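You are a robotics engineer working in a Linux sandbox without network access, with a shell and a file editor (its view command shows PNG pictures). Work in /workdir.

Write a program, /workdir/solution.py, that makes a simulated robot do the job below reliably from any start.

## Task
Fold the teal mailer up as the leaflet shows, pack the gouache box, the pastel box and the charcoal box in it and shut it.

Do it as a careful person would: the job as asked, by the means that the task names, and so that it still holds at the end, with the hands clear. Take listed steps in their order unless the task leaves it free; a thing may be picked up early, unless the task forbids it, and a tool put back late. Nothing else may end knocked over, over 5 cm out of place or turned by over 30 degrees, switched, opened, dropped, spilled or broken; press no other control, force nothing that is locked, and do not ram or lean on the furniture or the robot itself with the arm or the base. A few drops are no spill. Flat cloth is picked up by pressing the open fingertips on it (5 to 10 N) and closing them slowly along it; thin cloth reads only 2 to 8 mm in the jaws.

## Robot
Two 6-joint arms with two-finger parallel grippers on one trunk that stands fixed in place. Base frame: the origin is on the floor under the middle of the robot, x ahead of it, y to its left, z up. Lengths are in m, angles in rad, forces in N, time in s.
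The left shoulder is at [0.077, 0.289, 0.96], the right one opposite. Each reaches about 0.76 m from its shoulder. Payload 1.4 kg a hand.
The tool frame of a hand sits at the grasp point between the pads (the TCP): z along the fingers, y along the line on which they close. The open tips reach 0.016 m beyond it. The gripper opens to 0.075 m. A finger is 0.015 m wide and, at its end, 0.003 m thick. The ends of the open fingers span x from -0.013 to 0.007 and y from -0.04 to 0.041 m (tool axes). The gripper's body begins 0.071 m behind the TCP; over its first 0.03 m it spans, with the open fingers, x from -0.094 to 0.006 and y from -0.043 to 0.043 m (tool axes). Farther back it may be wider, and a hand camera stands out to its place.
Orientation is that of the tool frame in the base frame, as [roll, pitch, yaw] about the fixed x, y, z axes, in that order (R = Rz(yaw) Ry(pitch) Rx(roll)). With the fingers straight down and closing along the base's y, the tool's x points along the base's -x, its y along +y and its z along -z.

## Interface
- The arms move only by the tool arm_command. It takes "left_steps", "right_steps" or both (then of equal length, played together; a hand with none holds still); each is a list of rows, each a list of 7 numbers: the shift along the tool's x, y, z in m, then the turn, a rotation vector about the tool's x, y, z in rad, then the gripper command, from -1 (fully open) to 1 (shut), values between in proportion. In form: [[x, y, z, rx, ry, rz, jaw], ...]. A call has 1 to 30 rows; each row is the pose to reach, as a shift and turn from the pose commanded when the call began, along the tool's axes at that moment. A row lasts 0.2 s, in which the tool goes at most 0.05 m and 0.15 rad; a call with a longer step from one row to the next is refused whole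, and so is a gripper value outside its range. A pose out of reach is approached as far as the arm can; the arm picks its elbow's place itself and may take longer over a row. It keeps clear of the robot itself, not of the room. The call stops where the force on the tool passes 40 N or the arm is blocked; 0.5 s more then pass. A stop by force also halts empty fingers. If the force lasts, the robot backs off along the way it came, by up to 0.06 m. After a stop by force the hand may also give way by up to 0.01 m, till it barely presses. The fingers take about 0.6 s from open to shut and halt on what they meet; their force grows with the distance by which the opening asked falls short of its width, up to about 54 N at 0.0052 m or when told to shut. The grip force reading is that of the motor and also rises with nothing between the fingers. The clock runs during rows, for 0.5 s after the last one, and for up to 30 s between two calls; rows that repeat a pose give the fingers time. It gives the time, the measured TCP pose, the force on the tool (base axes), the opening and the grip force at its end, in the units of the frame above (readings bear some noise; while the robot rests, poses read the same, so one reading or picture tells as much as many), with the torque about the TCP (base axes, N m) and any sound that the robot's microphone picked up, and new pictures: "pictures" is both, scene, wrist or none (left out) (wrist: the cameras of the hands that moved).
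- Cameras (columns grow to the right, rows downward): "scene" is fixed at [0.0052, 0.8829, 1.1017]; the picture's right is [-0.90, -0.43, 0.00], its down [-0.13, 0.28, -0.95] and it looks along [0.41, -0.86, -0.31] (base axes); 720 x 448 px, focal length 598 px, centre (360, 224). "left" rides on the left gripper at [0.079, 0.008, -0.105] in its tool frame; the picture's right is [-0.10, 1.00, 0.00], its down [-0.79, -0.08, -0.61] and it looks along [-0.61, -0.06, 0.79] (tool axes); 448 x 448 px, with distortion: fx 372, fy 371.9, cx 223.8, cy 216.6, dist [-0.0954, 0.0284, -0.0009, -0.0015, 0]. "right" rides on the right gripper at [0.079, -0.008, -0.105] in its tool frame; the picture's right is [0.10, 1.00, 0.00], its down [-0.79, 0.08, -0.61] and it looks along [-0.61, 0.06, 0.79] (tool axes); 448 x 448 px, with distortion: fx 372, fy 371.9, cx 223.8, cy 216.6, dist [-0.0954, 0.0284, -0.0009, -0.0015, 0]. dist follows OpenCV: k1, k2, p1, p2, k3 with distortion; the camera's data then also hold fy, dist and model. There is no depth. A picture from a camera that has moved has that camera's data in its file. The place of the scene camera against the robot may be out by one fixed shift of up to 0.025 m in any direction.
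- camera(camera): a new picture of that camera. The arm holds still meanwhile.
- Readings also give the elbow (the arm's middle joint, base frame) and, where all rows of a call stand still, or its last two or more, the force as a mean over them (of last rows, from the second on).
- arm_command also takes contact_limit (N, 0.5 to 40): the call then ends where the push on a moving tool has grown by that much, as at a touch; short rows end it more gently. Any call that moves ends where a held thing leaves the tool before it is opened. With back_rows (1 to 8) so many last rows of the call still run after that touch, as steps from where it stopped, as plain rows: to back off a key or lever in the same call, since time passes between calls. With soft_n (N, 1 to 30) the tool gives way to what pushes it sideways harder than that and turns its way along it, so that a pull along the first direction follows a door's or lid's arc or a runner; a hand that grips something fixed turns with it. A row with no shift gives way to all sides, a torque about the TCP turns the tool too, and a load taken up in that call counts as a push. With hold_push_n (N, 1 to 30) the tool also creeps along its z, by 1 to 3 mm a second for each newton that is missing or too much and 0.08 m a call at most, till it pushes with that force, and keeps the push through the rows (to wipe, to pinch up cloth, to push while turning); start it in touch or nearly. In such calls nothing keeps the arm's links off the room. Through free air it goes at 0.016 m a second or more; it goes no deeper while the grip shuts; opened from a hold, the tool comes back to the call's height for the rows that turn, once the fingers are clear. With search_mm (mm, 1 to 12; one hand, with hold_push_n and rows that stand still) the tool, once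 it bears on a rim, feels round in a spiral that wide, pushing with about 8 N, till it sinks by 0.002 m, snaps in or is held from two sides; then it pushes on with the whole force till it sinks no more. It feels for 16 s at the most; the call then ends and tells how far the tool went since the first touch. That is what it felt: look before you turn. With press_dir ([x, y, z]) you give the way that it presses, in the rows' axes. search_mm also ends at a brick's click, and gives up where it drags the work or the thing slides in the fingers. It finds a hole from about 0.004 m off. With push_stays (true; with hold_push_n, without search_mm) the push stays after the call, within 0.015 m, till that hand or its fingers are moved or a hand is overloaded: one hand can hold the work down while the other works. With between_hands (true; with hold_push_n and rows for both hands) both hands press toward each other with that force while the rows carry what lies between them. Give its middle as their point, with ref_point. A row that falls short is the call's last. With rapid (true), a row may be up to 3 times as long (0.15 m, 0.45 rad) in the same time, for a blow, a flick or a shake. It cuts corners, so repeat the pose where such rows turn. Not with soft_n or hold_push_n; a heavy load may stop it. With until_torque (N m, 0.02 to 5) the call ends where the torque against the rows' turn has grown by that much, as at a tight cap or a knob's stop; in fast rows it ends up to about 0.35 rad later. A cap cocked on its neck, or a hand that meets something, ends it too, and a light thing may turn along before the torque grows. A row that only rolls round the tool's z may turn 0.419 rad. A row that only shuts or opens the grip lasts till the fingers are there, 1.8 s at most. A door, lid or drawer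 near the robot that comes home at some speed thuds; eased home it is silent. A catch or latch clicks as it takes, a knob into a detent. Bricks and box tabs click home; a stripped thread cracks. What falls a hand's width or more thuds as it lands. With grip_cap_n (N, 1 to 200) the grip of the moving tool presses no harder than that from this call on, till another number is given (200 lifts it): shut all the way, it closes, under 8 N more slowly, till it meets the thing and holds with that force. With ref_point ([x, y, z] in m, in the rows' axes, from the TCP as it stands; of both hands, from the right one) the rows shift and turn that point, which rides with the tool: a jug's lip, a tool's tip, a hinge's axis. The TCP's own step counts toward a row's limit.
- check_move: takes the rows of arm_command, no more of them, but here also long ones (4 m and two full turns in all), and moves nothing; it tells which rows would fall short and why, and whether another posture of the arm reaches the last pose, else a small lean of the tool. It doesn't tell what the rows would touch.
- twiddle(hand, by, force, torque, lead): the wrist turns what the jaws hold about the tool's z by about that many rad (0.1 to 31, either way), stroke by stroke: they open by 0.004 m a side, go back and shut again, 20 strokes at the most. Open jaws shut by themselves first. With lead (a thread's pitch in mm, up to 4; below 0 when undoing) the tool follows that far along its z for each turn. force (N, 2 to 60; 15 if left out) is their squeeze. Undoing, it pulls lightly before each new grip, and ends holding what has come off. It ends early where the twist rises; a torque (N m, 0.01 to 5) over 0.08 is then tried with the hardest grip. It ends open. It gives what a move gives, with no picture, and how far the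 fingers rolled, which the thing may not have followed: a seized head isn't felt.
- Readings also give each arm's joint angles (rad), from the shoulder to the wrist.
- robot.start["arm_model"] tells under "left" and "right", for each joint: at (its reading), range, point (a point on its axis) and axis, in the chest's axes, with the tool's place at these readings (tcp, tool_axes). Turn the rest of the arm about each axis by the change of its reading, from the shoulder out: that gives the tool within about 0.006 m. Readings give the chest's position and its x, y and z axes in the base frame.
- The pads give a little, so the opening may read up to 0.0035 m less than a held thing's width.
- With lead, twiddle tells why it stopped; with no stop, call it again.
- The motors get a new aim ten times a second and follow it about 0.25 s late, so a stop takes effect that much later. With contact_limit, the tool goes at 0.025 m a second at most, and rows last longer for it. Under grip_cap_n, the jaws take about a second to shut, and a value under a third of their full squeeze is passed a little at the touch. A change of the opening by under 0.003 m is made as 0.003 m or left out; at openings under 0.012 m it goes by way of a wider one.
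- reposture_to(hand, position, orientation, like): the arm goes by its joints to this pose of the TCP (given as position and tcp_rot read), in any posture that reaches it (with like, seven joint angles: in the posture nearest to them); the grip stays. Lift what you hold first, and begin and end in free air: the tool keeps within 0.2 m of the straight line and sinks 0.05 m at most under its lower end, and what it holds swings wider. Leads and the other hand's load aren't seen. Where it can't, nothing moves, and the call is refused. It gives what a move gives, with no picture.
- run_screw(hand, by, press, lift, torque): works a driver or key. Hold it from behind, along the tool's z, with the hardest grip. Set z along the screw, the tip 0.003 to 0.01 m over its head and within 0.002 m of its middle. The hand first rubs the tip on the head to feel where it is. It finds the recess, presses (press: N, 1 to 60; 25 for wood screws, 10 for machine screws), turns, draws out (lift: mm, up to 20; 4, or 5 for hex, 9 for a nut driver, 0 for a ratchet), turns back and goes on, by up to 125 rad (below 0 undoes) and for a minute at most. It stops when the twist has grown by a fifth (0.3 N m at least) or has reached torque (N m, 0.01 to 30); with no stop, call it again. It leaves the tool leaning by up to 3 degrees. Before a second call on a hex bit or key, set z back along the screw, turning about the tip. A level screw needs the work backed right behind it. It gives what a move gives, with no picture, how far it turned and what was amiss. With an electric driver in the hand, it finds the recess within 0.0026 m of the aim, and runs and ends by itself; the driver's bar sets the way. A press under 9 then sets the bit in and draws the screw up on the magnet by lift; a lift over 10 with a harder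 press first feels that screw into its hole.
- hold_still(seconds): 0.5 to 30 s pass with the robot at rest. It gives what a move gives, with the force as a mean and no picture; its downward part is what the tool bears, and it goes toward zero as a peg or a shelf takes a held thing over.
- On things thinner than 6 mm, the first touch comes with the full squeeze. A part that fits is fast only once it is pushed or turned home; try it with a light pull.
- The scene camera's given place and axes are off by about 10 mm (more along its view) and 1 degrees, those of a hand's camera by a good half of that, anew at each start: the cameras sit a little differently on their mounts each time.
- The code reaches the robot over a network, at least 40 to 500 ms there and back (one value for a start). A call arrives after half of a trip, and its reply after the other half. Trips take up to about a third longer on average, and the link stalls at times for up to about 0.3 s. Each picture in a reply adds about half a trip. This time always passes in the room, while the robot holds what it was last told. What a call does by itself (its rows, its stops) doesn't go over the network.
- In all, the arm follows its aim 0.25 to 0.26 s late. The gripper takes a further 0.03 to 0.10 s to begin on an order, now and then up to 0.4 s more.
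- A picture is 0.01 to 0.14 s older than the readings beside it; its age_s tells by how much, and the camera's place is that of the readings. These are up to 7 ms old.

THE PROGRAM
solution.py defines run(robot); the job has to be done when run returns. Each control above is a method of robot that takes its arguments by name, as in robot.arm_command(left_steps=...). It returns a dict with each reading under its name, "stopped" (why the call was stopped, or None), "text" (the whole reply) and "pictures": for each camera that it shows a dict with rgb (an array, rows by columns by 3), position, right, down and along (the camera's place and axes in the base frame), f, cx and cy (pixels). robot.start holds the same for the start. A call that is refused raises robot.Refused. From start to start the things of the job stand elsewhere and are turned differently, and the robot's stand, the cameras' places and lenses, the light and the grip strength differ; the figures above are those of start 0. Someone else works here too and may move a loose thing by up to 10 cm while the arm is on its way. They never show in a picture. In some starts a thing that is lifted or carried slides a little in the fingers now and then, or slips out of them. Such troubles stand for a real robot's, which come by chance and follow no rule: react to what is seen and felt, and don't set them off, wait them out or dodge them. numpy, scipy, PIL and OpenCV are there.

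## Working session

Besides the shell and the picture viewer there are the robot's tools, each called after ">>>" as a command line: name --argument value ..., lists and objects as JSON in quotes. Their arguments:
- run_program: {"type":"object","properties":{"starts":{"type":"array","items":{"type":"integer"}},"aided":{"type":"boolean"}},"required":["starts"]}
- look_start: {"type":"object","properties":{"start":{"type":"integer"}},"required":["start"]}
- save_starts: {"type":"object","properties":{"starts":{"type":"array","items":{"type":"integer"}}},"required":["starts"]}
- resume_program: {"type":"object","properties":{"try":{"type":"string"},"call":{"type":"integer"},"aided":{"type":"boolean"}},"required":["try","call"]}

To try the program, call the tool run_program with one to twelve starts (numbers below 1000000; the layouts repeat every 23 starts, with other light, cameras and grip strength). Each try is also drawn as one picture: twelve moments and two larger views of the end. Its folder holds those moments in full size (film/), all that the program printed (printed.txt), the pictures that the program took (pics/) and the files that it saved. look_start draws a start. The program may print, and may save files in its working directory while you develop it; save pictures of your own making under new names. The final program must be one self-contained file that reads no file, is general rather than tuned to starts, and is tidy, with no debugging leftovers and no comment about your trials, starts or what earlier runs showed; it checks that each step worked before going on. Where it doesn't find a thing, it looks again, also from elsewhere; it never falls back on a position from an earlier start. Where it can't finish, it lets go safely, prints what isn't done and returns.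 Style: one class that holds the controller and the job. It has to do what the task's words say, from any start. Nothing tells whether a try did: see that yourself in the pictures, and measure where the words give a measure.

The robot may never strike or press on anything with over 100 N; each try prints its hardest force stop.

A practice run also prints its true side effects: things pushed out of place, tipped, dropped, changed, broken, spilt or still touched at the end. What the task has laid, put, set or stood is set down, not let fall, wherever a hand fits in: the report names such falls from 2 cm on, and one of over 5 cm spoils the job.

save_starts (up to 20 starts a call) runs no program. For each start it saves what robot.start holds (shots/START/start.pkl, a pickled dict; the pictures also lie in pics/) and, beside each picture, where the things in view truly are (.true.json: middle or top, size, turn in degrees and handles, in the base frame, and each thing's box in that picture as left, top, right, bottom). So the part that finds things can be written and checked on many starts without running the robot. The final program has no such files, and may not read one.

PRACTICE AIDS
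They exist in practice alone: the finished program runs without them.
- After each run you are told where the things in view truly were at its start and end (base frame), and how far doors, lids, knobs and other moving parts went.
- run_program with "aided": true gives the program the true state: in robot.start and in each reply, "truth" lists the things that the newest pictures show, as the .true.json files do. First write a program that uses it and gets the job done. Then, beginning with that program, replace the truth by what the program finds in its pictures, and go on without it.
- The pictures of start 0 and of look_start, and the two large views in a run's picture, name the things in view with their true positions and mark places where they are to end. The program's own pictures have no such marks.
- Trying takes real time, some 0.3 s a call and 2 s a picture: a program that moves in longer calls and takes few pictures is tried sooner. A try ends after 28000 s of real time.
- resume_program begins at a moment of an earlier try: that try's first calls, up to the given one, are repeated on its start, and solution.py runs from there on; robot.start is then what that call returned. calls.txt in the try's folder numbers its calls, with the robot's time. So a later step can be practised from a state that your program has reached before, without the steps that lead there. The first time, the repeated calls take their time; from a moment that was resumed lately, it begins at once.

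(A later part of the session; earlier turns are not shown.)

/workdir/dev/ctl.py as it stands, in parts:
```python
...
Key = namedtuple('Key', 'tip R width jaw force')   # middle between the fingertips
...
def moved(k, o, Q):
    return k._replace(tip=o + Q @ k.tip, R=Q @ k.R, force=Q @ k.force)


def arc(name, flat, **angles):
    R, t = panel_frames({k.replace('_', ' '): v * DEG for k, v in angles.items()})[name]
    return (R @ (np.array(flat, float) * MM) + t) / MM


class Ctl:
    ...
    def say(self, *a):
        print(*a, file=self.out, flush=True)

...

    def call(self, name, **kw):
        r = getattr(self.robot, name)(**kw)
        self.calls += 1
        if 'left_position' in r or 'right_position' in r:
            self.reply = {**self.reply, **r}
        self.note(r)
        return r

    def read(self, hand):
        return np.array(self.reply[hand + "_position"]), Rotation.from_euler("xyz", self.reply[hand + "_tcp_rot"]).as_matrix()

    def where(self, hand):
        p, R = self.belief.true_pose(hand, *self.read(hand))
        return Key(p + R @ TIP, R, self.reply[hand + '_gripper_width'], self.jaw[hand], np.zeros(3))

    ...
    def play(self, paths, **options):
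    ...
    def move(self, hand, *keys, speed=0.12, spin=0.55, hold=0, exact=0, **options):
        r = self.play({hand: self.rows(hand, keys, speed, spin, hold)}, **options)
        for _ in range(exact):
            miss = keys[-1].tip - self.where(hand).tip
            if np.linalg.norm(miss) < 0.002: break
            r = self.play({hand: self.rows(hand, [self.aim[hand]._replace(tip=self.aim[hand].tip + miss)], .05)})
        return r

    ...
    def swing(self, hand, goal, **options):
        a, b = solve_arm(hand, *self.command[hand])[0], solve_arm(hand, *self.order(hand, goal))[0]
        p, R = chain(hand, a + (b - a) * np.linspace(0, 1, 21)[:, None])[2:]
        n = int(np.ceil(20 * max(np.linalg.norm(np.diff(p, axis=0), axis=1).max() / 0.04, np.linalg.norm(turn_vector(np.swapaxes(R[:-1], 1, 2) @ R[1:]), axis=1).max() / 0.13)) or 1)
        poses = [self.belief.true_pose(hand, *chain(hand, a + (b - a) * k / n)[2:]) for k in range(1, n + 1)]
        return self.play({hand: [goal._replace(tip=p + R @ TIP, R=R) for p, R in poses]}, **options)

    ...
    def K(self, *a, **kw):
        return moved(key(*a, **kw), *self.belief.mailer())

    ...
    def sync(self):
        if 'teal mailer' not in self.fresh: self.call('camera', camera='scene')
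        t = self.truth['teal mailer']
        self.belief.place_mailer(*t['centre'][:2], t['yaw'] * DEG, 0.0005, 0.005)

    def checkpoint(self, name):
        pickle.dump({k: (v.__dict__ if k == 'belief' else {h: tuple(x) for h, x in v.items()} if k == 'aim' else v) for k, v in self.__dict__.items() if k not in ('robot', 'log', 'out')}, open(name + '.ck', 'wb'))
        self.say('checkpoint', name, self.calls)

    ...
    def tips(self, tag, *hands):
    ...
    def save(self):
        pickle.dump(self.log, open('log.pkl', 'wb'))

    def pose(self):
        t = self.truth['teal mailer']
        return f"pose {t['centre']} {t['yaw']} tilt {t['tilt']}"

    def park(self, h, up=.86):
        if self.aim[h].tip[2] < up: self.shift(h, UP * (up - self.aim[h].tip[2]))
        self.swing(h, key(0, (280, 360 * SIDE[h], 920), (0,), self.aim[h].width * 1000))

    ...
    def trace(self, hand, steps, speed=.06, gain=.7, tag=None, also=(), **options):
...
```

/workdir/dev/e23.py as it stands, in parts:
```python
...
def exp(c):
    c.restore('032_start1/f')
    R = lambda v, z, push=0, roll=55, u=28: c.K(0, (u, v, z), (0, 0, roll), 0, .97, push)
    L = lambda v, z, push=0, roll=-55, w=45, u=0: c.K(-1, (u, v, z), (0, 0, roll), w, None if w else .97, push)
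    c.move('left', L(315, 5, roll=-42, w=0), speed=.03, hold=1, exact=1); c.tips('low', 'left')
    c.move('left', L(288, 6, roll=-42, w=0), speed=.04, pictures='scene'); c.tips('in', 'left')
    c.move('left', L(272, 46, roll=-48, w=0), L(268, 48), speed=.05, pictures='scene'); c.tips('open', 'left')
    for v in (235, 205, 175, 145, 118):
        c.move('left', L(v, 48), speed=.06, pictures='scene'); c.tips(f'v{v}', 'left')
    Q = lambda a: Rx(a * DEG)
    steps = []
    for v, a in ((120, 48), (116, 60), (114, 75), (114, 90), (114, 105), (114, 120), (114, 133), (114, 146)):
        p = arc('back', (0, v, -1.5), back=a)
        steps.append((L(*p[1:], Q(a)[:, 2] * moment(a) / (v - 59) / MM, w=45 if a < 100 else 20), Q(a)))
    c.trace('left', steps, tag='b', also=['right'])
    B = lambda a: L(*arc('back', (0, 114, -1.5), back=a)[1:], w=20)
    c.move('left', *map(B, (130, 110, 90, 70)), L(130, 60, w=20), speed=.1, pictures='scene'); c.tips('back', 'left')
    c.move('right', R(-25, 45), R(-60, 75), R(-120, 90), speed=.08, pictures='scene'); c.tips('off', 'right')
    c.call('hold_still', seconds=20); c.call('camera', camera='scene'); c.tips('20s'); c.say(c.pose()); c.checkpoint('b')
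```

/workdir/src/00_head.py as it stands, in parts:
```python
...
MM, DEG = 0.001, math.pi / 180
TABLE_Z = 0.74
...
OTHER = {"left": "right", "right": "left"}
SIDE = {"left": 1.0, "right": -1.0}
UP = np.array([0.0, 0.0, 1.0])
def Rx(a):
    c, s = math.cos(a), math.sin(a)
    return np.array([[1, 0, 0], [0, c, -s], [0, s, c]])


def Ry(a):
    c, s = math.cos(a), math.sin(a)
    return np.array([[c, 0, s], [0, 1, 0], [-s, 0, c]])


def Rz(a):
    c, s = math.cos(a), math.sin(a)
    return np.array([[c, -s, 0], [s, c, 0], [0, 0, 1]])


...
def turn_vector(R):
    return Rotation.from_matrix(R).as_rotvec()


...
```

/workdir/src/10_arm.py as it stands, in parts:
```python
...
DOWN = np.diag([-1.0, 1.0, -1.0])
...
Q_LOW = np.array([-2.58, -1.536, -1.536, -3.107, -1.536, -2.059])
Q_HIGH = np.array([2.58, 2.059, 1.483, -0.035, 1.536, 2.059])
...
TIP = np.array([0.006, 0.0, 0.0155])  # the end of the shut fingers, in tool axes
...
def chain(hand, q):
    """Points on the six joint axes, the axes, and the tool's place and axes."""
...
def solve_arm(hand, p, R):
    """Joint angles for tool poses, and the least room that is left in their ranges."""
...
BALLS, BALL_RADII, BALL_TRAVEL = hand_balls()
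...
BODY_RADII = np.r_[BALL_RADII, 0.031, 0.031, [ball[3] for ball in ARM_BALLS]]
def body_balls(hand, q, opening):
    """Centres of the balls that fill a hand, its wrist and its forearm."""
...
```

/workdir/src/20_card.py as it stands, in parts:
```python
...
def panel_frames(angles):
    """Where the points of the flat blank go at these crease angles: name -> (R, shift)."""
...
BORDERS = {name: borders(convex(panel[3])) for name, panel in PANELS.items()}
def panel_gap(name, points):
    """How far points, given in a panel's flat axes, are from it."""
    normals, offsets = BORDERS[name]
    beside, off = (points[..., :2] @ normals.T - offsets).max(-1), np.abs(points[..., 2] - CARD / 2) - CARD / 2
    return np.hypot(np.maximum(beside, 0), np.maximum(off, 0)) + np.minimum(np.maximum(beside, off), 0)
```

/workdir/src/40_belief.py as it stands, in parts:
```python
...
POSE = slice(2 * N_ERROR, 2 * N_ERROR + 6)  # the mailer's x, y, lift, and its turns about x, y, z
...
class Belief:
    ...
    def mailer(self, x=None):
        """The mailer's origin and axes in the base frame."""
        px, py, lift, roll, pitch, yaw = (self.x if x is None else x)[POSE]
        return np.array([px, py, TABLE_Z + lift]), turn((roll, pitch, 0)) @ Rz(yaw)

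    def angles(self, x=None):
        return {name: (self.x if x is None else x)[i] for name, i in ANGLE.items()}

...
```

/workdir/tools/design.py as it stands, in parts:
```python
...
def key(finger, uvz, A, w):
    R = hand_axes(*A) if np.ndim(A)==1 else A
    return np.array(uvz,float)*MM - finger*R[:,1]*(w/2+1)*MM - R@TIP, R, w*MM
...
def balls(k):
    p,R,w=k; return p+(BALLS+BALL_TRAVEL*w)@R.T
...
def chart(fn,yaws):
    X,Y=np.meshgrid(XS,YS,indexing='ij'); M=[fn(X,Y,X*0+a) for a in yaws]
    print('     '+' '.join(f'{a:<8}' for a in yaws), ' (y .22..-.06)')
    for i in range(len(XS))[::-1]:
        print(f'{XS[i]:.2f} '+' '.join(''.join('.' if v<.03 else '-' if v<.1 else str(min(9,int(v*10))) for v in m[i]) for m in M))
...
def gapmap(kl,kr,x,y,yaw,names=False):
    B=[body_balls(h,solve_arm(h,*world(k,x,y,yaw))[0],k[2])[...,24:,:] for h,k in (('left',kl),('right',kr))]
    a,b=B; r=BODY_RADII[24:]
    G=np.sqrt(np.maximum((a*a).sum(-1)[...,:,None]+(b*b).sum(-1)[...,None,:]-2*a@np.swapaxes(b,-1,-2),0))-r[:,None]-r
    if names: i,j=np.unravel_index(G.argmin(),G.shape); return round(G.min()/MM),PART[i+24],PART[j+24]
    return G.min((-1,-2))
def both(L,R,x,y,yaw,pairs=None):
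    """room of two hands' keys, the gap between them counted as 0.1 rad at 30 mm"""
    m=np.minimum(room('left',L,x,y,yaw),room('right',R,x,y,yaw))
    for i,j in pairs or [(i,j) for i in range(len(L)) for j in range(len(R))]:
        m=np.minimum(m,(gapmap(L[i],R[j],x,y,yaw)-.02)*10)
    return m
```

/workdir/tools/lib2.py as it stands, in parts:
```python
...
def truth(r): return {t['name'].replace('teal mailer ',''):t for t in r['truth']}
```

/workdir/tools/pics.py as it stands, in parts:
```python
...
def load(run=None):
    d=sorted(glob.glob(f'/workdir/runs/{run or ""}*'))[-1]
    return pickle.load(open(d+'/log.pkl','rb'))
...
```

```bash
cd /workdir; python3 - <<'E'
s=open('dev/ctl.py').read()
s=s.replace("""    def call(self, name, **kw):
""","""    def snap(self):
        S = self.__dict__.setdefault('snaps', {}); last = S[max(S)] if S else None
        P = last['P'] if last and np.array_equal(last['P'], self.belief.P) else self.belief.P.copy()
        S[self.calls] = dict(P=P, x=self.belief.x.copy(), command=dict(self.command), aim={h: tuple(k) for h, k in self.aim.items()}, jaw=dict(self.jaw), truth=dict(self.truth), calls=self.calls,
                             reply={k: v for k, v in self.reply.items() if k not in ('pictures', 'truth', 'text', 'arm_model')})

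    def resume(self, run, n):
        import glob
        d = pickle.load(open(glob.glob(f'/workdir/runs/{run}*')[0] + '/snaps.pkl', 'rb'))[n]
        self.belief.x, self.belief.P = d.pop('x'), d.pop('P'); self.__dict__.update(d); self.aim = {h: Key(*x) for h, x in d['aim'].items()}; self.fresh = []
        self.shown = {n: t.get('now', 0) for n, t in self.truth.items()}

    def call(self, name, **kw):
        self.snap()
""")
s=s.replace("""        pickle.dump(self.log, open('log.pkl', 'wb'))""","""        pickle.dump(self.log, open('log.pkl', 'wb')); self.snap(); pickle.dump(self.snaps, open('snaps.pkl', 'wb'))""")
s=s.replace("if k not in ('robot', 'log', 'out')","if k not in ('robot', 'log', 'out', 'snaps')")
open('dev/ctl.py','w').write(s)
s=open('dev/e23.py').read()
i=s.index("    B = lambda a")
s=s[:i]+'''    B = lambda a: L(*arc('back', (0, 114, -1.5), back=a)[1:], w=20)
    top = c.aim['left']
    for dwell, more in ((3, 0), (6, 0), (12, 0), (24, 0), (10, 6), (20, 6)):
        c.move('left', top._replace(force=top.force + more * c.belief.mailer()[1] @ Q(146)[:, 2])); c.call('hold_still', seconds=dwell); c.call('camera', camera='scene'); c.tips(f'held {dwell}', 'left', 'right')
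        c.move('left', *map(B, (130, 110, 90, 70, 60)), speed=.1, pictures='scene'); c.tips('back')
        c.move('left', *map(B, (70, 90, 110, 130)), speed=.1)
    c.move('left', *map(B, (110, 90, 70)), L(130, 60, w=20), speed=.1, pictures='scene'); c.tips('back', 'left')
    c.move('right', R(-25, 45), R(-60, 75), R(-120, 90), speed=.08, pictures='scene'); c.tips('off', 'right')
    c.call('hold_still', seconds=20); c.call('camera', camera='scene'); c.tips('20s'); c.say(c.pose())
'''
s=s.replace(", pictures='scene'); c.tips(f'v{v}', 'left')",")").replace("tag='b', also=['right']","")
open('dev/e24.py','w').write(s)
E
./mk dev/e24.py
```

```text
(no output)
```

>>> resume_program --try "032_start1" --call 161 --aided true

```text
start 1: the program ran to its end; ended at 455 s after 50 calls; force stops 0; side effects: none; picture: runs/034_start1/film.png
truly, at the start (base frame, m): teal mailer middle [0.419, 0.068, 0.741], turned -85.0 degrees; gouache box middle [0.509, -0.245, 0.748], turned -118.0 degrees; teal mailer inside top [0.423, 0.069, 0.743], turned -85.0 degrees; pastel box middle [0.284, -0.202, 0.748], turned 100.0 degrees; charcoal box middle [0.386, -0.265, 0.748], turned -82.0 degrees; teal mailer front wall middle [0.328, 0.06, 0.741], turned to 0.0 degrees (shut 90.0, open 0.0); teal mailer right inner wall middle [0.439, -0.136, 0.741], turned to 0.0 degrees (shut 90.0, open 0.0); teal mailer right front ear middle [0.34, -0.061, 0.741], turned to -0.0 degrees (shut 90.0, open 0.0); teal mailer right wall top middle [0.435, -0.1, 0.741], turned to 0.0 degrees (shut 90.0, open 0.0); teal mailer left front ear middle [0.317, 0.18, 0.741], turned to -0.0 degrees (shut 90.0, open 0.0); teal mailer right outer wall middle [0.432, -0.063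, 0.741], turned to -0.0 degrees (shut 90.0, open 0.0); teal mailer left outer wall middle [0.407, 0.2, 0.741], turned to -0.0 degrees (shut 90.0, open 0.0); teal mailer right back ear middle [0.522, -0.044, 0.741], turned to 0.0 degrees (shut 90.0, open 0.0); teal mailer left wall top middle [0.404, 0.236, 0.741], turned to 0.0 degrees (shut 90.0, open 0.0); teal mailer back wall middle [0.512, 0.077, 0.741], turned to -0.0 degrees (shut 90.0, open 0.0); leaflet middle [0.694, -0.328, 0.873], turned -90.0 degrees
truly, at the end (base frame, m): teal mailer middle [0.383, 0.06, 0.742], turned 7.0 degrees; gouache box middle [0.509, -0.245, 0.748], turned -118.0 degrees; teal mailer inside top [0.382, 0.064, 0.743], turned 7.0 degrees; pastel box middle [0.284, -0.202, 0.748], turned 100.0 degrees; charcoal box middle [0.386, -0.265, 0.748], turned -82.0 degrees; teal mailer back wall middle [0.375, 0.126, 0.774], turned to 78.3 degrees (shut 90.0, open 0.0); teal mailer lid middle [0.372, 0.144, 0.863], turned to -0.5 degrees (shut 90.0, open 0.0); teal mailer front wall middle [0.39, 0.001, 0.775], turned to 88.6 degrees (shut 90.0, open 0.0); teal mailer right front ear middle [0.511, 0.01, 0.774], turned to -13.1 degrees (shut 90.0, open 0.0); teal mailer right lid wing middle [0.483, 0.159, 0.864], turned to 0.1 degrees (shut 90.0, open 0.0); teal mailer right back ear middle [0.495, 0.141, 0.773], turned to -0.9 degrees (shut 90.0, open 0.0); teal mailer left lid wing middle [0.261, 0.13, 0.864], turned to 0.2 degrees (shut 90.0, open 0.0); teal mailer left back ear middle [0.254, 0.11, 0.773], turned to -0.9 degrees (shut 90.0, open 0.0); teal mailer tuck flap middle [0.371, 0.155, 0.949], turned to 14.5 degrees (shut 90.0, open 0.0); teal mailer left front ear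 middle [0.272, -0.02, 0.774], turned to -13.1 degrees (shut 90.0, open 0.0); teal mailer right outer wall middle [0.514, 0.077, 0.742], turned to 0.1 degrees (shut 90.0, open 0.0)
truly, parts that move: teal mailer front wall turns from 90 (shut) to 0 (open) degrees: 0 at the start, 0 to 148.2 on the way, 88.6 at the end; teal mailer right inner wall turns from 90 (shut) to 0 (open) degrees: 0 at the start, 0 to 0 on the way, 0 at the end; teal mailer right front ear turns from 90 (shut) to 0 (open) degrees: -0 at the start, -27.8 to -0 on the way, -13.1 at the end; teal mailer right wall top turns from 90 (shut) to 0 (open) degrees: 0 at the start, -0.2 to 0 on the way, -0.1 at the end; teal mailer left front ear turns from 90 (shut) to 0 (open) degrees: -0 at the start, -27.8 to -0 on the way, -13.1 at the end; teal mailer right outer wall turns from 90 (shut) to 0 (open) degrees: -0 at the start, -0 to 0.8 on the way, 0.1 at the end; teal mailer left outer wall turns from 90 (shut) to 0 (open) degrees: -0 at the start, -0 to 0.1 on the way, 0 at the end; teal mailer right back ear turns from 90 (shut) to 0 (open) degrees: 0 at the start, -6.2 to 0.3 on the way, -0.9 at the end
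```

```bash
cd /workdir; tail -n +4 $(ls -d runs/* | tail -1)/log.txt
```

```text
held 3 #180 l:L-1,36,15 R-1,23,33 A1,-1,-53 w20.2 g0 F-2,9,8 r:35,-20,30 A-1,1,55 w0.0 g40 F-3,-6,9 | 9,-11,1 y1 t0 bw=135 fw=148 lfe=-26 l=-0 rfe=-27 tf=14 
back #181 | 8,-8,1 y1 t0 bw=74 lfe=-27 
held 6 #185 l:L3,30,22 R3,18,40 A0,1,-55 w20.2 g0 F-1,6,7 r:34,-17,30 A-1,1,56 w0.0 g40 F-2,-5,9 | 8,-8,1 y1 t0 bw=137 lbe=-4 rbe=-4 
back #186 | 8,-8,1 y1 t0 bw=78 lbe=-1 rbe=-1 
held 12 #190 l:L2,31,21 R2,18,39 A0,0,-55 w20.2 g0 F-1,7,8 r:34,-17,30 A-1,1,56 w0.0 g40 F-2,-5,8 | 8,-8,1 y1 t0 bw=138 lbe=-4 rbe=-4 
back #191 | 8,-7,1 y2 t0 bw=79 lbe=-1 rbe=-1 
held 24 #195 l:L2,29,22 R2,17,40 A0,0,-55 w20.0 g0 F-1,8,8 r:35,-17,30 A-1,1,56 w0.0 g40 F-1,-5,9 | 8,-8,1 y2 t0 bw=138 lbe=-4 rbe=-4 
back #196 | 8,-8,1 y2 t0 bw=79 lbe=-1 rbe=-1 
held 10 #200 l:L3,30,20 R3,17,38 A0,1,-55 w20.0 g0 F-1,9,12 r:35,-17,30 A-1,1,56 w0.0 g40 F-2,-5,8 | 8,-8,1 y2 t0 bw=139 lbe=-6 l=-2 rbe=-6 
back #201 | 8,-8,1 y2 t0 bw=80 lbe=-1 l=-0 rbe=-1 
held 20 #205 l:L1,31,19 R1,18,37 A0,0,-55 w20.0 g0 F-2,10,12 r:35,-17,30 A-1,1,56 w0.0 g40 F-0,-5,8 | 8,-8,1 y2 t0 bw=139 lbe=-6 l=-2 rbe=-6 
back #206 | 8,-8,1 y2 t0 bw=80 lbe=-1 l=-0 rbe=-1 
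back #208 l:L-1,144,42 R-1,131,60 A-0,0,-55 w20.2 g0 F-5,-2,2 | 8,-8,1 y2 t0 
off #209 r:26,-119,86 A0,-0,55 w0.0 g40 F-2,1,-4 | 2,5,2 y2 t0 bw=78 fw=89 lfe=-13 rfe=-13 
20s #211 | 2,5,2 y2 t0 
pose [0.383, 0.06, 0.742] 7.0 tilt 0
```

```bash
cd /workdir
cat >> tools/design.py <<'E'
def axes2(h,lean,roll): return Rz(h*DEG)@Rx(roll*DEG)@Ry(-lean*DEG)@DOWN
def touch(name, flat, angles, R, w=0, finger=0):
    """key whose finger rests on the outer face of a panel, its tip over the given flat point"""
    Q,t=panel_frames({k:v*DEG for k,v in angles.items()})[name]
    for back in np.arange(0,60,1.):
        k=key(finger,(Q@(np.array([*flat,-back])*MM)+t)/MM,R,w)
        if (panel_gap(name,(balls(k)-t)@Q)-BALL_RADII).min()>0 and (panel_gap(name,(balls(k)-t)@Q-[0,0,.002])-BALL_RADII).min()>0 and back>=first(name,flat,Q,t,R,w,finger): return k,back
def first(name,flat,Q,t,R,w,finger):
    for back in np.arange(60,-1,-1.):
        k=key(finger,(Q@(np.array([*flat,-back])*MM)+t)/MM,R,w)
        if (panel_gap(name,(balls(k)-t)@Q)-BALL_RADII).min()<0: return back+1
    return 0
E
cat > tools/d5.py <<'E'
from design import *
S={'front':88,'back':80,'tuck':14}
def gap(k,angles,skip):
    B=balls(k); best=(((B[:,2]-BALL_RADII)).min(),'table')
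    for n,(R,t) in panel_frames({a:v*DEG for a,v in angles.items()}).items():
        if n not in skip: best=min(best,((panel_gap(n,(B-t)@R)-BALL_RADII).min(),n))
    return round(best[0]/MM),best[1]
for h in (60,90,120):
  for lean in (15,30,45):
    for roll in (10,25,40):
        R=axes2(h,lean,roll); out=[]
        for e in (0,30,60,90,115):
            A={**S,'right back ear':e,'right front ear':60,'back':86 if 0<e<90 else 80}
            k,b=touch('right back ear',(130,88),A,R); g=gap(k,A,['right back ear']); out.append(f'{b:2.0f}:{g[0]:3d} {g[1][-6:]:6}')
        print(h,lean,roll,' | '.join(out))
E
python3 tools/d5.py
```

```text
60 15 10 18:-17 t wing | 10:-11 t wing |  8: -8 t wing |  6:-13 t wing |  3:-11 t wing
60 15 25 23: -7 t wing | 10: -4 t wing |  5: -2 t wing |  3: -1 t wing |  3: -7 t wing
60 15 40 27:  3 t wing |  9: 21 t wing |  2: 23 t wing |  2: 16 nt ear |  2:  9 t wing
60 30 10 28:-12 t wing | 21:-14 t wing | 14:-12 t wing |  9:  9 t wing |  3:  8 t wing
60 30 25 32:-12 t wing | 16:  1 t wing | 11:  9 t wing |  4: 19 nt ear |  3: 21 t wing
60 30 40 44: -2 nt ear | 16:  0 front  |  8: 11 nt ear |  2:  9 nt ear |  2: 10 nt ear
60 45 10 57:-15 t wing | 36:-12 t wing | 24: -4 front  | 12: 10 front  |  4: 10 front Traceback (most recent call last):
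  File "/workdir/tools/d5.py", line 14, in <module>
    k,b=touch('right back ear',(130,88),A,R); g=gap(k,A,['right back ear']); out.append(f'{b:2.0f}:{g[0]:3d} {g[1][-6:]:6}')
    ^^^
TypeError: cannot unpack non-iterable NoneType object
```

```bash
cd /workdir; python3 - <<'E'
s=open('tools/design.py').read()
s=s[:s.index('def touch(')]
s+='''def touch(name, flat, angles, R, w=0, finger=0):
    """key whose finger rests on the outer face of a panel, its tip over the given flat point; how far the tip is off, the contact point"""
    Q,t=panel_frames({k:v*DEG for k,v in angles.items()})[name]
    k=key(finger,(Q@(np.array([*flat,0])*MM)+t)/MM,R,w); B=(balls(k)-t)@Q
    n,o=BORDERS[name]; beside=np.maximum((B[:,:2]@n.T-o).max(-1),0)
    high=np.where(beside<BALL_RADII,B[:,2]+np.sqrt(np.maximum(BALL_RADII**2-beside**2,0)),-1); i=high.argmax()
    return (k[0]-Q[:,2]*high[i],k[1],k[2]),high[i]/MM,B[i,:2]/MM
def gap(k,angles,skip=()):
    B=balls(k); best=(((B[:,2]-BALL_RADII)).min(),'table')
    for n,(R,t) in panel_frames({a:v*DEG for a,v in angles.items()}).items():
        if n not in skip: best=min(best,((panel_gap(n,(B-t)@R)-BALL_RADII).min(),n))
    return round(best[0]/MM),best[1]
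def tipof(k): return ((k[0]+k[1]@TIP)/MM).round()
'''
open('tools/design.py','w').write(s)
E
cat > tools/d5.py <<'E'
from design import *
S={'front':88,'back':80,'tuck':14}
for e in (0,30,60,90,115):
  print('ear',e,' rows lean 0..45, cols roll 20..60')
  for lean in (0,10,20,30,40):
    out=[]
    for roll in (20,30,40,50,60):
        R=axes2(90,lean,roll)
        A={**S,'right back ear':e,'right front ear':60,'back':86 if 0<e<90 else 80}
        k,b,c=touch('right back ear',(130,92),A,R); g=gap(k,A,['right back ear']); out.append(f'{b:2.0f} {c[0]:.0f},{c[1]-59:.0f}:{g[0]:3d} {g[1][-4:]:4}')
    print('  ',lean,' | '.join(out))
E
python3 tools/d5.py
```

```text
ear 0  rows lean 0..45, cols roll 20..60
   0  5 135,58:-10 wing |  4 140,57: -9 wing |  4 149,50:  7 wing |  3 147,52: 23 wing |  4 150,49: 30 uter
   10 10 135,58: -9 wing |  9 140,56: -3 wing |  8 144,54:  9 wing |  8 147,52: 24 wing |  8 150,49: 30 able
   20 14 135,56:-10 wing | 14 139,55: -5 wing | 13 143,53: 12 wing | 13 147,51: 26 wing | 12 150,47: 29 able
   30 18 134,54: -8 wing | 18 138,53: -1 wing | 18 142,51: 13 wing | 17 146,49: 28 wing | 17 148,46: 29 able
   40 161 147,57:  5 able | 160 156,53:  5 able | 155 163,48:  5 able | 144 169,42:  7 able | 25 153,48: 25 nner
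ear 30  rows lean 0..45, cols roll 20..60
   0  2 129,34: -7 wing |  2 129,35: -4 wing |  1 129,35:  5 wing |  1 130,35: 20 wing |  1 130,35: 30 uter
   10  3 136,58:-13 wing |  2 129,35:-10 wing |  2 130,35:  7 wing |  1 130,35: 23 wing |  1 130,35: 30 uter
   20  7 138,57: -9 wing |  4 142,56: -1 wing |  3 139,46: 14 wing |  2 135,39: 28 wing |  1 130,35: 30 uter
   30 11 140,56: -7 wing |  9 143,54:  2 wing |  7 146,53: 20 wing |  6 149,50: 30 uter |  3 152,47: 30 uter
   40 15 141,53: -3 wing | 13 144,52: 11 wing | 12 147,51: 26 wing | 10 150,49: 30 uter |  7 152,46: 30 uter
ear 60  rows lean 0..45, cols roll 20..60
   0  2 129,34:-13 wing |  2 129,35:-10 wing |  2 129,35: -7 wing |  1 130,35:  8 wing |  1 130,35: 21 wing
   10  2 129,35:-13 wing |  2 129,35:-11 wing |  2 130,35:  2 wing |  2 130,35: 14 wing |  1 130,35: 26 back
   20  3 136,48:-11 wing |  2 130,35: -6 wing |  2 130,35:  4 wing |  2 130,35: 20 wing |  1 130,35: 27 back
   30  4 143,56:-12 wing |  2 130,35: -4 wing |  2 130,35: 11 wing |  2 130,35: 26 wing |  1 130,35: 29 back
   40  7 146,53:  0 wing |  4 147,52: 10 wing |  2 130,35: 21 wing |  2 130,35: 21  ear |  2 130,35: 25  ear
ear 90  rows lean 0..45, cols roll 20..60
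   0  3 130,35:-26 wing |  2 130,35:-14 wing |  2 130,35:-12 wing |  2 130,35: -1 wing |  1 130,35:  7 wing
   10  3 130,35:-11 wing |  2 130,35:-10 wing |  2 130,35: -9 wing |  2 130,35: -1 wing |  1 130,35: 12 wing
   20  3 130,35:-11 wing |  2 130,35:-10 wing |  2 130,35: -7 wing |  2 130,35:  7 wing |  1 130,35: 20 wing
   30  3 130,35:  0 wing |  2 130,35:  0 wing |  2 130,35:  5 wing |  2 130,35: 17 wing |  1 130,35: 21  ear
   40  3 131,34: 20 wing |  2 131,35: 19  ear |  2 131,35: 15  ear |  2 131,35: 15  ear |  1 131,35: 15  ear
ear 115  rows lean 0..45, cols roll 20..60
   0 10 104,63:-25 wing |  7 120,37:-24 wing |  7 120,37:-12 wing |  7 120,37: -9 wing |  6 120,37:  0 wing
   10  6 120,38:-11 wing |  6 120,38:-10 wing |  5 120,38: -8 wing |  5 120,38: -7 wing |  4 119,38:  0 wing
   20  5 121,40:-11 wing |  5 121,40:-10 wing |  4 120,40: -9 wing |  3 120,39: -5 wing |  2 119,39:  8 wing
   30  4 122,42: -2 wing |  3 121,41: -2 wing |  2 121,41: -4 wing |  1 130,35:  2 wing |  1 130,35: 16 wing
   40  3 123,43: 18 wing |  2 131,35: 17 wing |  2 131,35: 15  ear |  1 131,35:  9  ear |  1 130,35:  8  ear
```

```bash
cd /workdir; cat > tools/d6.py <<'E'
from design import *
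import design
S={'front':88,'back':80,'tuck':14}
H=[key(0,(-55,-58,40),(0,30,0),3),key(0,(-55,-58,85),(0,30,0),3)]
EB=[];EF=[];SD=[]
for e,lean,roll in ((-10,10,50),(0,10,50),(30,20,48),(60,30,45),(90,40,35),(115,40,30)):
    A={**S,'right back ear':e}
    k,b,c=touch('right back ear',(130,92),A,axes2(90,lean,roll)); EB.append(k); print('back',e,tipof(k),gap(k,A,['right back ear']))
for e in (-20,0,30,60,90,115):
    A={**S,'right front ear':e,'right back ear':65}
    k,b,c=touch('right front ear',(130,-94),A,axes2(90,25,20)); EF.append(k); print('front',e,tipof(k),c.round(),gap(k,A,['right front ear']))
for phi,tau,w,lean,roll in ((8,3,0,0,50),(20,8,10,0,50),(45,11.5,40,0,50),(70,15,55,5,50),(90,23,60,10,48),(90,35,60,15,43),(90,47.5,58,20,35),(90,60,46,22,22),(90,72.5,32,22,10),(90,85,16,22,0)):
    A={**S,'back':84,'right front ear':90,'right back ear':90,'right outer':phi,'right top':tau,'right inner':tau}
    k,b,c=touch('right inner',(212,-10),A,axes2(90,lean,roll),w,1) if phi<90 else (key(1,arc('right inner',(212,-10,-1),A),axes2(90,lean,roll),w),0,0)
    SD.append(k); y=k[1][:,1]*(w/2+1)
    print('side',phi,tau,(tipof(k)+y).round(),(tipof(k)-y).round(),c,gap(k,A,['right inner','right outer','right top','right front ear','right back ear']))
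yaws=[-50,-60,-70,-80,-90,-100,-110]
design.YS=np.arange(.26,-.141,-.04); print('y .26..-.14')
for nm,Rk in (('ears',EB+EF),('side',SD)):
    print(nm); chart(lambda x,y,a: both(H,Rk,x,y,a,[(0,j) for j in range(len(Rk))]),yaws)
print([gapmap(H[0],k,.4,.05,-90,True) for k in EB+EF+SD])
E
python3 tools/d6.py
```

```text
back -10 [127.  83.  31.] (20, 'right wing')
back 0 [130.  74.  32.] (24, 'right wing')
back 30 [128.  52.  36.] (27, 'right wing')
back 60 [115.  37.  39.] (20, 'right wing')
back 90 [99. 30. 40.] (20, 'right wing')
back 115 [83. 32. 40.] (17, 'right wing')
front -20 [120. -93.  35.] [ 135. -115.] (32, 'front')
front 0 [130. -79.  36.] [ 136. -117.] (35, 'front')
front 30 [132. -54.  37.] [ 139. -107.] (33, 'right outer')
front 60 [119. -34.  37.] [ 140. -100.] (25, 'front')
front 90 [ 99. -25.  38.] [130. -96.] (18, 'front')
front 115 [ 84. -27.  38.] [ 121. -118.] (15, 'front')
side 8 3 [214. -10.   4.] [216. -10.   2.] [233.7  21. ] (1, 'table')
side 20 8 [205. -10.  44.] [213. -10.  34.] [237.2  21. ] (33, 'table')
side 45 11.5 [168. -10.  90.] [194. -10.  58.] [213.1   2. ] (55, 'right wing')
side 70 15 [118. -10. 111.] [154. -10.  67.] [213.   -9.6] (16, 'right wing')
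side 90 23 [ 69. -10. 104.] [111. -10.  58.] 0 (3, 'right wing')
side 90 35 [ 58. -10.  90.] [104. -10.  48.] 0 (6, 'right wing')
side 90 47.5 [ 53. -10.  72.] [103. -10.  38.] 0 (14, 'right wing')
side 90 60 [ 57. -10.  54.] [101. -10.  36.] 0 (15, 'right wing')
side 90 72.5 [ 67. -10.  39.] [101. -10.  33.] 0 (14, 'right wing')
side 90 85 [ 82. -10.  30.] [100. -10.  30.] 0 (14, 'lid')
y .26..-.14
ears
     -50      -60      -70      -80      -90      -100     -110      (y .22..-.06)
0.50 ........... ........... ........... ........... ...-1111-.. -1345555542 ..12344442-
0.48 ........... ........... ........... ........... .-12333321- -1345555553 ..123333332
0.46 ........... ........... ........... ........... -2345555432 -1333333333 ..111111111
0.44 ........... ........... ........... ...-12211-. 23333333333 -1111111111 ...........
0.42 ........... ........... ........... ..123443321 11111111111 ........... ...........
0.40 ........... ........... ......--... .1222222222 ........... ........... ...........
0.38 ........... ........... ...-122221- ----------- ........... ........... ...........
0.36 ........... ........... ..122222222 ........... ........... ........... ...........
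0.34 ........... .....-----. ........... ........... ........... ........... ...........
0.32 ........... ........... ........... ........... ........... ........... ...........
0.30 ........... ........... ........... ........... ........... ........... ...........
side
     -50      -60      -70      -80      -90      -100     -110      (y .22..-.06)
0.50 ........... ........... ........... ........... ...133332-. ...13333332 ...1333332-
0.48 ........... ........... ........... ...--...... ...3333331. ..-33333333 ...23333332
0.46 ........... ........... ........... ..12221-... ..13333332- ..133333333 ..122333333
0.44 ........... ........... ........... ..233332-.. ..233333331 ..233333333 ..122333333
0.42 ........... ........... ........... .-3333331.. .-333333332 .-333333333 ..122233333
0.40 ........... ........... ..-111-.... .133333321. .2333333332 .1233333333 ..122222222
0.38 ........... ........... .223321-... .233333331- .3333333333 .1233333333 ..---------
0.36 ........... ........... .3333321-.. -3333333321 -3333333333 .1222222222 ...........
0.34 ........... ....-...... 133333321-. 13333333331 12222222222 .---------- ...........
0.32 ........... ........... 1111111111. 22222222222 ----------- ........... ...........
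0.30 ........... ........... ........... ........... ........... ........... ...........
[(202, 'root', 'cam'), (203, 'root', 'cam'), (180, 'root', 'plate'), (152, 'root', 'plate'), (112, 'root', 'plate'), (91, 'root', 'plate'), (116, 'root', 'plate'), (124, 'root', 'plate'), (123, 'root', 'plate'), (111, 'root', 'plate'), (91, 'root', 'plate'), (76, 'root', 'plate'), (265, 'root', 'finger'), (240, 'root', 'finger'), (191, 'root', 'finger'), (139, 'root', 'finger'), (93, 'root', 'finger'), (85, 'root', 'finger'), (78, 'root', 'finger'), (67, 'root', 'root'), (61, 'root', 'plate'), (56, 'root', 'plate')]
```

```bash
cd /workdir; cat > dev/ops.py <<'E'
def moment(a, length=190): return .007 * length / 190 * min(abs(a), 10.4 + .35 * abs(a)) * np.sign(a)
def axes2(h, lean, roll): return Rz(h * DEG) @ Rx(roll * DEG) @ Ry(-lean * DEG) @ DOWN
FLIP = np.diag([-1., 1, 1])

def mirrored(k, s):
    return k if s > 0 else k._replace(tip=FLIP @ k.tip, R=FLIP @ k.R @ np.diag([1., -1, 1]), force=FLIP @ k.force)

def frame(name, angles): return panel_frames({k: v * DEG for k, v in angles.items()})[name]

def touch(name, flat, angles, R, w=0, finger=0, force=0):
    Q, t = frame(name, angles)
    k = key(finger, (Q @ (np.array([*flat, 0]) * MM) + t) / MM, R, w, None if w else .97, Q[:, 2] * force)
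    B = (k.tip + (BALLS + BALL_TRAVEL * k.width - TIP) @ R.T - t) @ Q
    n, o = BORDERS[name]; beside = np.maximum((B[:, :2] @ n.T - o).max(-1), 0)
    high = np.where(beside < BALL_RADII, B[:, 2] + np.sqrt(np.maximum(BALL_RADII ** 2 - beside ** 2, 0)), -1)
    return k._replace(tip=k.tip - Q[:, 2] * high.max()), Q

def card_room(c, hand, k, angles):
    o, M = c.belief.mailer()
    B = (body_balls(hand, solve_arm(hand, k.tip - k.R @ TIP, k.R)[0], k.width) - o) @ M
    return min((round((panel_gap(n, (B - t) @ R) - BODY_RADII)[70:].min() * 1000), n) for n, (R, t) in panel_frames({a: v * DEG for a, v in angles.items()}).items())

def W(c, k, s=1): return moved(mirrored(k, s), *c.belief.mailer())

def hold_key(z, w, push=0): return key(0, (-55, -58, z), (0, 30, 0), w, None if w > 3 else 1, push)

def grab(c, s):
    h = 'left' if s > 0 else 'right'
    c.swing(h, W(c, hold_key(110, 40), s)); c.move(h, W(c, hold_key(40, 40), s), hold=1, exact=1)
    c.move(h, W(c, hold_key(40, 3), s), hold=1, grip_cap_n=200); c.tips('grab', h)

def carry(c, s, x, y, yaw):
    h = 'left' if s > 0 else 'right'
    p0 = c.belief.x[POSE][[0, 1, 5]]; p1 = np.array([x, y, yaw * DEG])
    at = lambda p, z: moved(mirrored(hold_key(z, 3), s), np.array([*p[:2], TABLE_Z]), Rz(p[2]))
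    c.move(h, at(p0, 80), speed=.06, pictures='scene'); c.tips('lifted', h)
    c.move(h, *[at(p0 + (p1 - p0) * t, 80) for t in np.linspace(0, 1, 9)[1:]], speed=.08, spin=.4)
    c.move(h, at(p1, 50)); c.move(h, at(p1, 40)._replace(force=-10 * UP), speed=.03, pictures='scene'); c.say(c.pose()); c.sync(); c.tips('down', h)

def ears(c, s, S):
    h = 'right' if s > 0 else 'left'
    T = lambda steps: [(W(c, k, s), Q if s > 0 else FLIP @ Q @ FLIP) for k, Q in steps]
    up = lambda k, d: W(c, k._replace(tip=k.tip + np.array(d) * MM, force=np.zeros(3)), s)
    steps = [touch('right back ear', (130, 92), {**S, 'right back ear': e}, axes2(90, lean, roll), force=moment(e, 62) / .038 * (e > 0))
             for e, lean, roll in ((-20, 10, 50), (10, 12, 50), (35, 20, 48), (60, 30, 45), (80, 37, 40), (100, 40, 33), (118, 40, 30))]
    c.swing(h, up(steps[0][0], (70, 0, 60))); c.move(h, up(steps[0][0], (0, 0, 0)), speed=.08); c.tips('behind', h)
    c.trace(h, T(steps[1:]), tag='be'); c.call('hold_still', seconds=4)
    c.move(h, up(steps[4][0], (0, 0, 0)), up(steps[3][0], (10, -10, 0)), up(steps[3][0], (60, -50, 60)), pictures='scene'); c.tips('off', h)
    steps = [touch('right front ear', (130, -94), {**S, 'right front ear': e}, axes2(90, 25, 20), force=moment(e, 62) / .038 * (e > 0)) for e in (-30, 5, 35, 60, 80, 100, 118)]
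    c.move(h, up(steps[0][0], (20, 0, 60))); c.move(h, up(steps[0][0], (0, 0, 0)), speed=.08); c.tips('before', h)
    c.trace(h, T(steps[1:]), tag='fe'); c.call('hold_still', seconds=4)
    c.move(h, up(steps[4][0], (0, 0, 0)), up(steps[3][0], (10, 5, 0)), up(steps[3][0], (40, 0, 70)), pictures='scene'); c.tips('off', h)
E
cat > dev/e25.py <<'E'
def exp(c):
    c.resume('034', 211); S = {'front': 88, 'back': 80, 'tuck': 14}
    c.sync(); c.park('right'); c.move('left', c.K(0, (-30, 230, 80), (0, 0, -55), 20), c.K(0, (-120, 230, 200), (0, 0, -20), 20)); c.swing('left', key(0, (240, 330, 1040), (0,), 40))
    c.swing('left', W(c, hold_key(250, 40)))
    c.say([card_room(c, 'left', W(c, hold_key(z, 40)), S) for z in (250, 110, 40)])
    grab(c, 1); carry(c, 1, .45, .12, -90)
    ears(c, 1, S); c.say(c.pose())
E
./mk dev/ops.py dev/e25.py
```

```text
(no output)
```

>>> resume_program --try "034_start1" --call 211 --aided true

```text
start 1: the program ran to its end; ended at 462 s after 4 calls; force stops 0; side effects: none; picture: runs/035_start1/film.png
truly, at the start (base frame, m): teal mailer middle [0.419, 0.068, 0.741], turned -85.0 degrees; gouache box middle [0.509, -0.245, 0.748], turned -118.0 degrees; teal mailer inside top [0.423, 0.069, 0.743], turned -85.0 degrees; pastel box middle [0.284, -0.202, 0.748], turned 100.0 degrees; charcoal box middle [0.386, -0.265, 0.748], turned -82.0 degrees; teal mailer front wall middle [0.328, 0.06, 0.741], turned to 0.0 degrees (shut 90.0, open 0.0); teal mailer right inner wall middle [0.439, -0.136, 0.741], turned to 0.0 degrees (shut 90.0, open 0.0); teal mailer right front ear middle [0.34, -0.061, 0.741], turned to -0.0 degrees (shut 90.0, open 0.0); teal mailer right wall top middle [0.435, -0.1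, 0.741], turned to 0.0 degrees (shut 90.0, open 0.0); teal mailer left front ear middle [0.317, 0.18, 0.741], turned to -0.0 degrees (shut 90.0, open 0.0); teal mailer right outer wall middle [0.432, -0.063, 0.741], turned to -0.0 degrees (shut 90.0, open 0.0); teal mailer left outer wall middle [0.407, 0.2, 0.741], turned to -0.0 degrees (shut 90.0, open 0.0); teal mailer right back ear middle [0.522, -0.044, 0.741], turned to 0.0 degrees (shut 90.0, open 0.0); teal mailer left wall top middle [0.404, 0.236, 0.741], turned to 0.0 degrees (shut 90.0, open 0.0); teal mailer back wall middle [0.512, 0.077, 0.741], turned to -0.0 degrees (shut 90.0, open 0.0); leaflet middle [0.694, -0.328, 0.873], turned -90.0 degrees
truly, at the end (base frame, m): teal mailer middle [0.383, 0.06, 0.742], turned 7.0 degrees; gouache box middle [0.509, -0.245, 0.748], turned -118.0 degrees; teal mailer inside top [0.382, 0.064, 0.743], turned 7.0 degrees; pastel box middle [0.284, -0.202, 0.748], turned 100.0 degrees; charcoal box middle [0.386, -0.265, 0.748], turned -82.0 degrees; teal mailer left lid wing middle [0.261, 0.13, 0.864], turned to 0.2 degrees (shut 90.0, open 0.0); teal mailer tuck flap middle [0.371, 0.155, 0.949], turned to 14.5 degrees (shut 90.0, open 0.0); teal mailer lid middle [0.372, 0.144, 0.863], turned to -0.5 degrees (shut 90.0, open 0.0); teal mailer left back ear middle [0.254, 0.11, 0.773], turned to -0.9 degrees (shut 90.0, open 0.0); teal mailer back wall middle [0.375, 0.126, 0.774], turned to 78.3 degrees (shut 90.0, open 0.0); teal mailer left outer wall middle [0.252, 0.044, 0.741], turned to -0.0 degrees (shut 90.0, open 0.0); teal mailer left wall top middle [0.215, 0.039, 0.741], turned to -0.2 degrees (shut 90.0, open 0.0); teal mailer left inner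 wall middle [0.179, 0.034, 0.741], turned to -0.0 degrees (shut 90.0, open 0.0); teal mailer right back ear middle [0.495, 0.141, 0.773], turned to -0.9 degrees (shut 90.0, open 0.0); teal mailer left front ear middle [0.272, -0.02, 0.774], turned to -13.1 degrees (shut 90.0, open 0.0); teal mailer front wall middle [0.39, 0.001, 0.775], turned to 88.6 degrees (shut 90.0, open 0.0)
truly, parts that move: teal mailer front wall turns from 90 (shut) to 0 (open) degrees: 0 at the start, 0 to 148.2 on the way, 88.6 at the end; teal mailer right inner wall turns from 90 (shut) to 0 (open) degrees: 0 at the start, 0 to 0 on the way, 0 at the end; teal mailer right front ear turns from 90 (shut) to 0 (open) degrees: -0 at the start, -27.8 to -0 on the way, -13.1 at the end; teal mailer right wall top turns from 90 (shut) to 0 (open) degrees: 0 at the start, -0.2 to 0 on the way, -0.1 at the end; teal mailer left front ear turns from 90 (shut) to 0 (open) degrees: -0 at the start, -27.8 to -0 on the way, -13.1 at the end; teal mailer right outer wall turns from 90 (shut) to 0 (open) degrees: -0 at the start, -0 to 0.8 on the way, 0.1 at the end; teal mailer left outer wall turns from 90 (shut) to 0 (open) degrees: -0 at the start, -0 to 0.1 on the way, -0 at the end; teal mailer right back ear turns from 90 (shut) to 0 (open) degrees: 0 at the start, -6.2 to 0.3 on the way, -0.9 at the end
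EXC
```

```bash
cd /workdir; cat $(ls -d runs/* | tail -1)/log.txt
```

```text
File "solution.py", line 748, in exp
    c.sync(); c.park('right'); c.move('left', c.K(0, (-30, 230, 80), (0, 0, -55), 20), c.K(0, (-120, 230, 200), (0, 0, -20), 20)); c.swing('left', key(0, (240, 330, 1040), (0,), 40))
                                                                                                                                   ~~~~~~~^^^^^^^^^^^^^^^^^^^^^^^^^^^^^^^^^^^^^^^^^^^^
  File "solution.py", line 617, in swing
    a, b = solve_arm(hand, *self.command[hand])[0], solve_arm(hand, *self.order(hand, goal))[0]
                                                                     ~~~~~~~~~~^^^^^^^^^^^^
  File "solution.py", line 563, in order
    if m < 0: raise RuntimeError(f'{hand} out of reach {q} {m}')
              ^^^^^^^^^^^^^^^^^^^^^^^^^^^^^^^^^^^^^^^^^^^^^^^^^^
RuntimeError: left out of reach [ 0.116 -0.152  0.082  0.038  0.026 -0.098] -0.07343964799417738
```

```bash
cd /workdir; cat > dev/plan.py <<'E'
def gaps(c, hand, q, opening):
    """Room (m) that an arm has at each of these postures."""
    B = body_balls(hand, q, opening)
    g = (B[..., 2] - BODY_RADII).min(-1) - TABLE_Z - 0.02
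    d = np.stack([B[..., 0] - .157, np.abs(B[..., 2] - .847) - .047], -1)
    g = np.minimum(g, (np.linalg.norm(np.maximum(d, 0), axis=-1) + np.minimum(d.max(-1), 0) - BODY_RADII)[..., :-3].min(-1) - 0.01)
    o, M = c.belief.mailer(); local = (B - o) @ M
    for n, (R, t) in panel_frames({a: v * DEG for a, v in c.S.items()}).items():
        g = np.minimum(g, (panel_gap(n, (local - t) @ R) - BODY_RADII).min(-1))
    k = c.where(OTHER[hand]); O = body_balls(OTHER[hand], solve_arm(OTHER[hand], k.tip - k.R @ TIP, k.R)[0], k.width)[12:]
    D = np.sqrt(np.maximum((B * B).sum(-1)[..., None] + (O * O).sum(-1) - 2 * B @ O.T, 0)) - BODY_RADII[:, None] - BODY_RADII[12:]
    return np.minimum(g, D.min((-1, -2)) - 0.015)

def route(c, hand, a, b, opening):
    weight = np.array([.4, .4, .35, .25, .2, .1])
    ends = np.array([a, b]); tight = gaps(c, hand, ends, opening) - 0.003
    def free(p, q):
        path = p + (q - p) * np.linspace(0, 1, 2 + int(np.linalg.norm((q - p) * weight) / 0.015))[:, None]
        need = np.minimum((tight + 0.15 * np.linalg.norm((path[:, None] - ends) * weight, axis=-1)).min(1), 0.025)
        return (gaps(c, hand, path, opening) >= need).all()
    if free(a, b): return [a, b]
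    rng = np.random.default_rng(1); trees = [[[a]], [[b]]]
    for n in range(600):
        tree, other = trees[n % 2], trees[1 - n % 2]
        base = tree[rng.integers(len(tree))]
        q = np.clip(base[-1] + rng.normal(size=6) * .05 / weight + (other[0][0] - base[-1]) * rng.uniform(0, .4), Q_LOW + .1, Q_HIGH - .1)
        near = min(tree, key=lambda p: np.linalg.norm((p[-1] - q) * weight))
        if not free(near[-1], q): continue
        tree.append(near + [q])
        near = min(other, key=lambda p: np.linalg.norm((p[-1] - q) * weight))
        if free(near[-1], q):
            path = (tree[-1] + near[::-1])[::1 - 2 * (n % 2)]; out = [path[0]]; i = 0
            while i < len(path) - 1:
                i = next(j for j in range(len(path) - 1, i, -1) if j == i + 1 or free(path[i], path[j])); out.append(path[i])
            return out
    raise RuntimeError(f'no route {tight}')

def travel(c, hand, goal, **options):
    joints = lambda k: solve_arm(hand, k.tip - k.R @ TIP, k.R)[0]
    way = route(c, hand, joints(c.aim[hand]), joints(goal), max(goal.width, c.aim[hand].width)); rows = []
    for a, b in zip(way, way[1:]):
        p, R = chain(hand, a + (b - a) * np.linspace(0, 1, 21)[:, None])[2:]
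        n = int(np.ceil(20 * max(np.linalg.norm(np.diff(p, axis=0), axis=1).max() / 0.035, np.linalg.norm(turn_vector(np.swapaxes(R[:-1], 1, 2) @ R[1:]), axis=1).max() / 0.125)) or 1)
        rows += [goal._replace(tip=p + R @ TIP, R=R) for p, R in zip(*chain(hand, a + (b - a) * (np.arange(1, n + 1) / n)[:, None])[2:])]
    if len(way) > 2: c.say('route', hand, len(way), len(rows))
    return c.play({hand: rows}, **options)
Ctl.swing = travel
Ctl.park = lambda c, h: travel(c, h, key(0, (260, 380 * SIDE[h], 920), (0,), c.aim[h].width * 1000))
E
cat > dev/e25.py <<'E'
def exp(c):
    c.resume('034', 211); c.S = S = {'front': 88, 'back': 80, 'tuck': 14}
    c.sync(); c.park('right'); c.move('left', c.K(0, (0, 190, 60), (0, 0, -55), 20))
    c.say([card_room(c, 'left', W(c, hold_key(z, 40)), S) for z in (110, 40)])
    grab(c, 1); carry(c, 1, .45, .12, -90)
    ears(c, 1, S); c.say(c.pose())
E
./mk dev/ops.py dev/plan.py dev/e25.py
```

```text
(no output)
```

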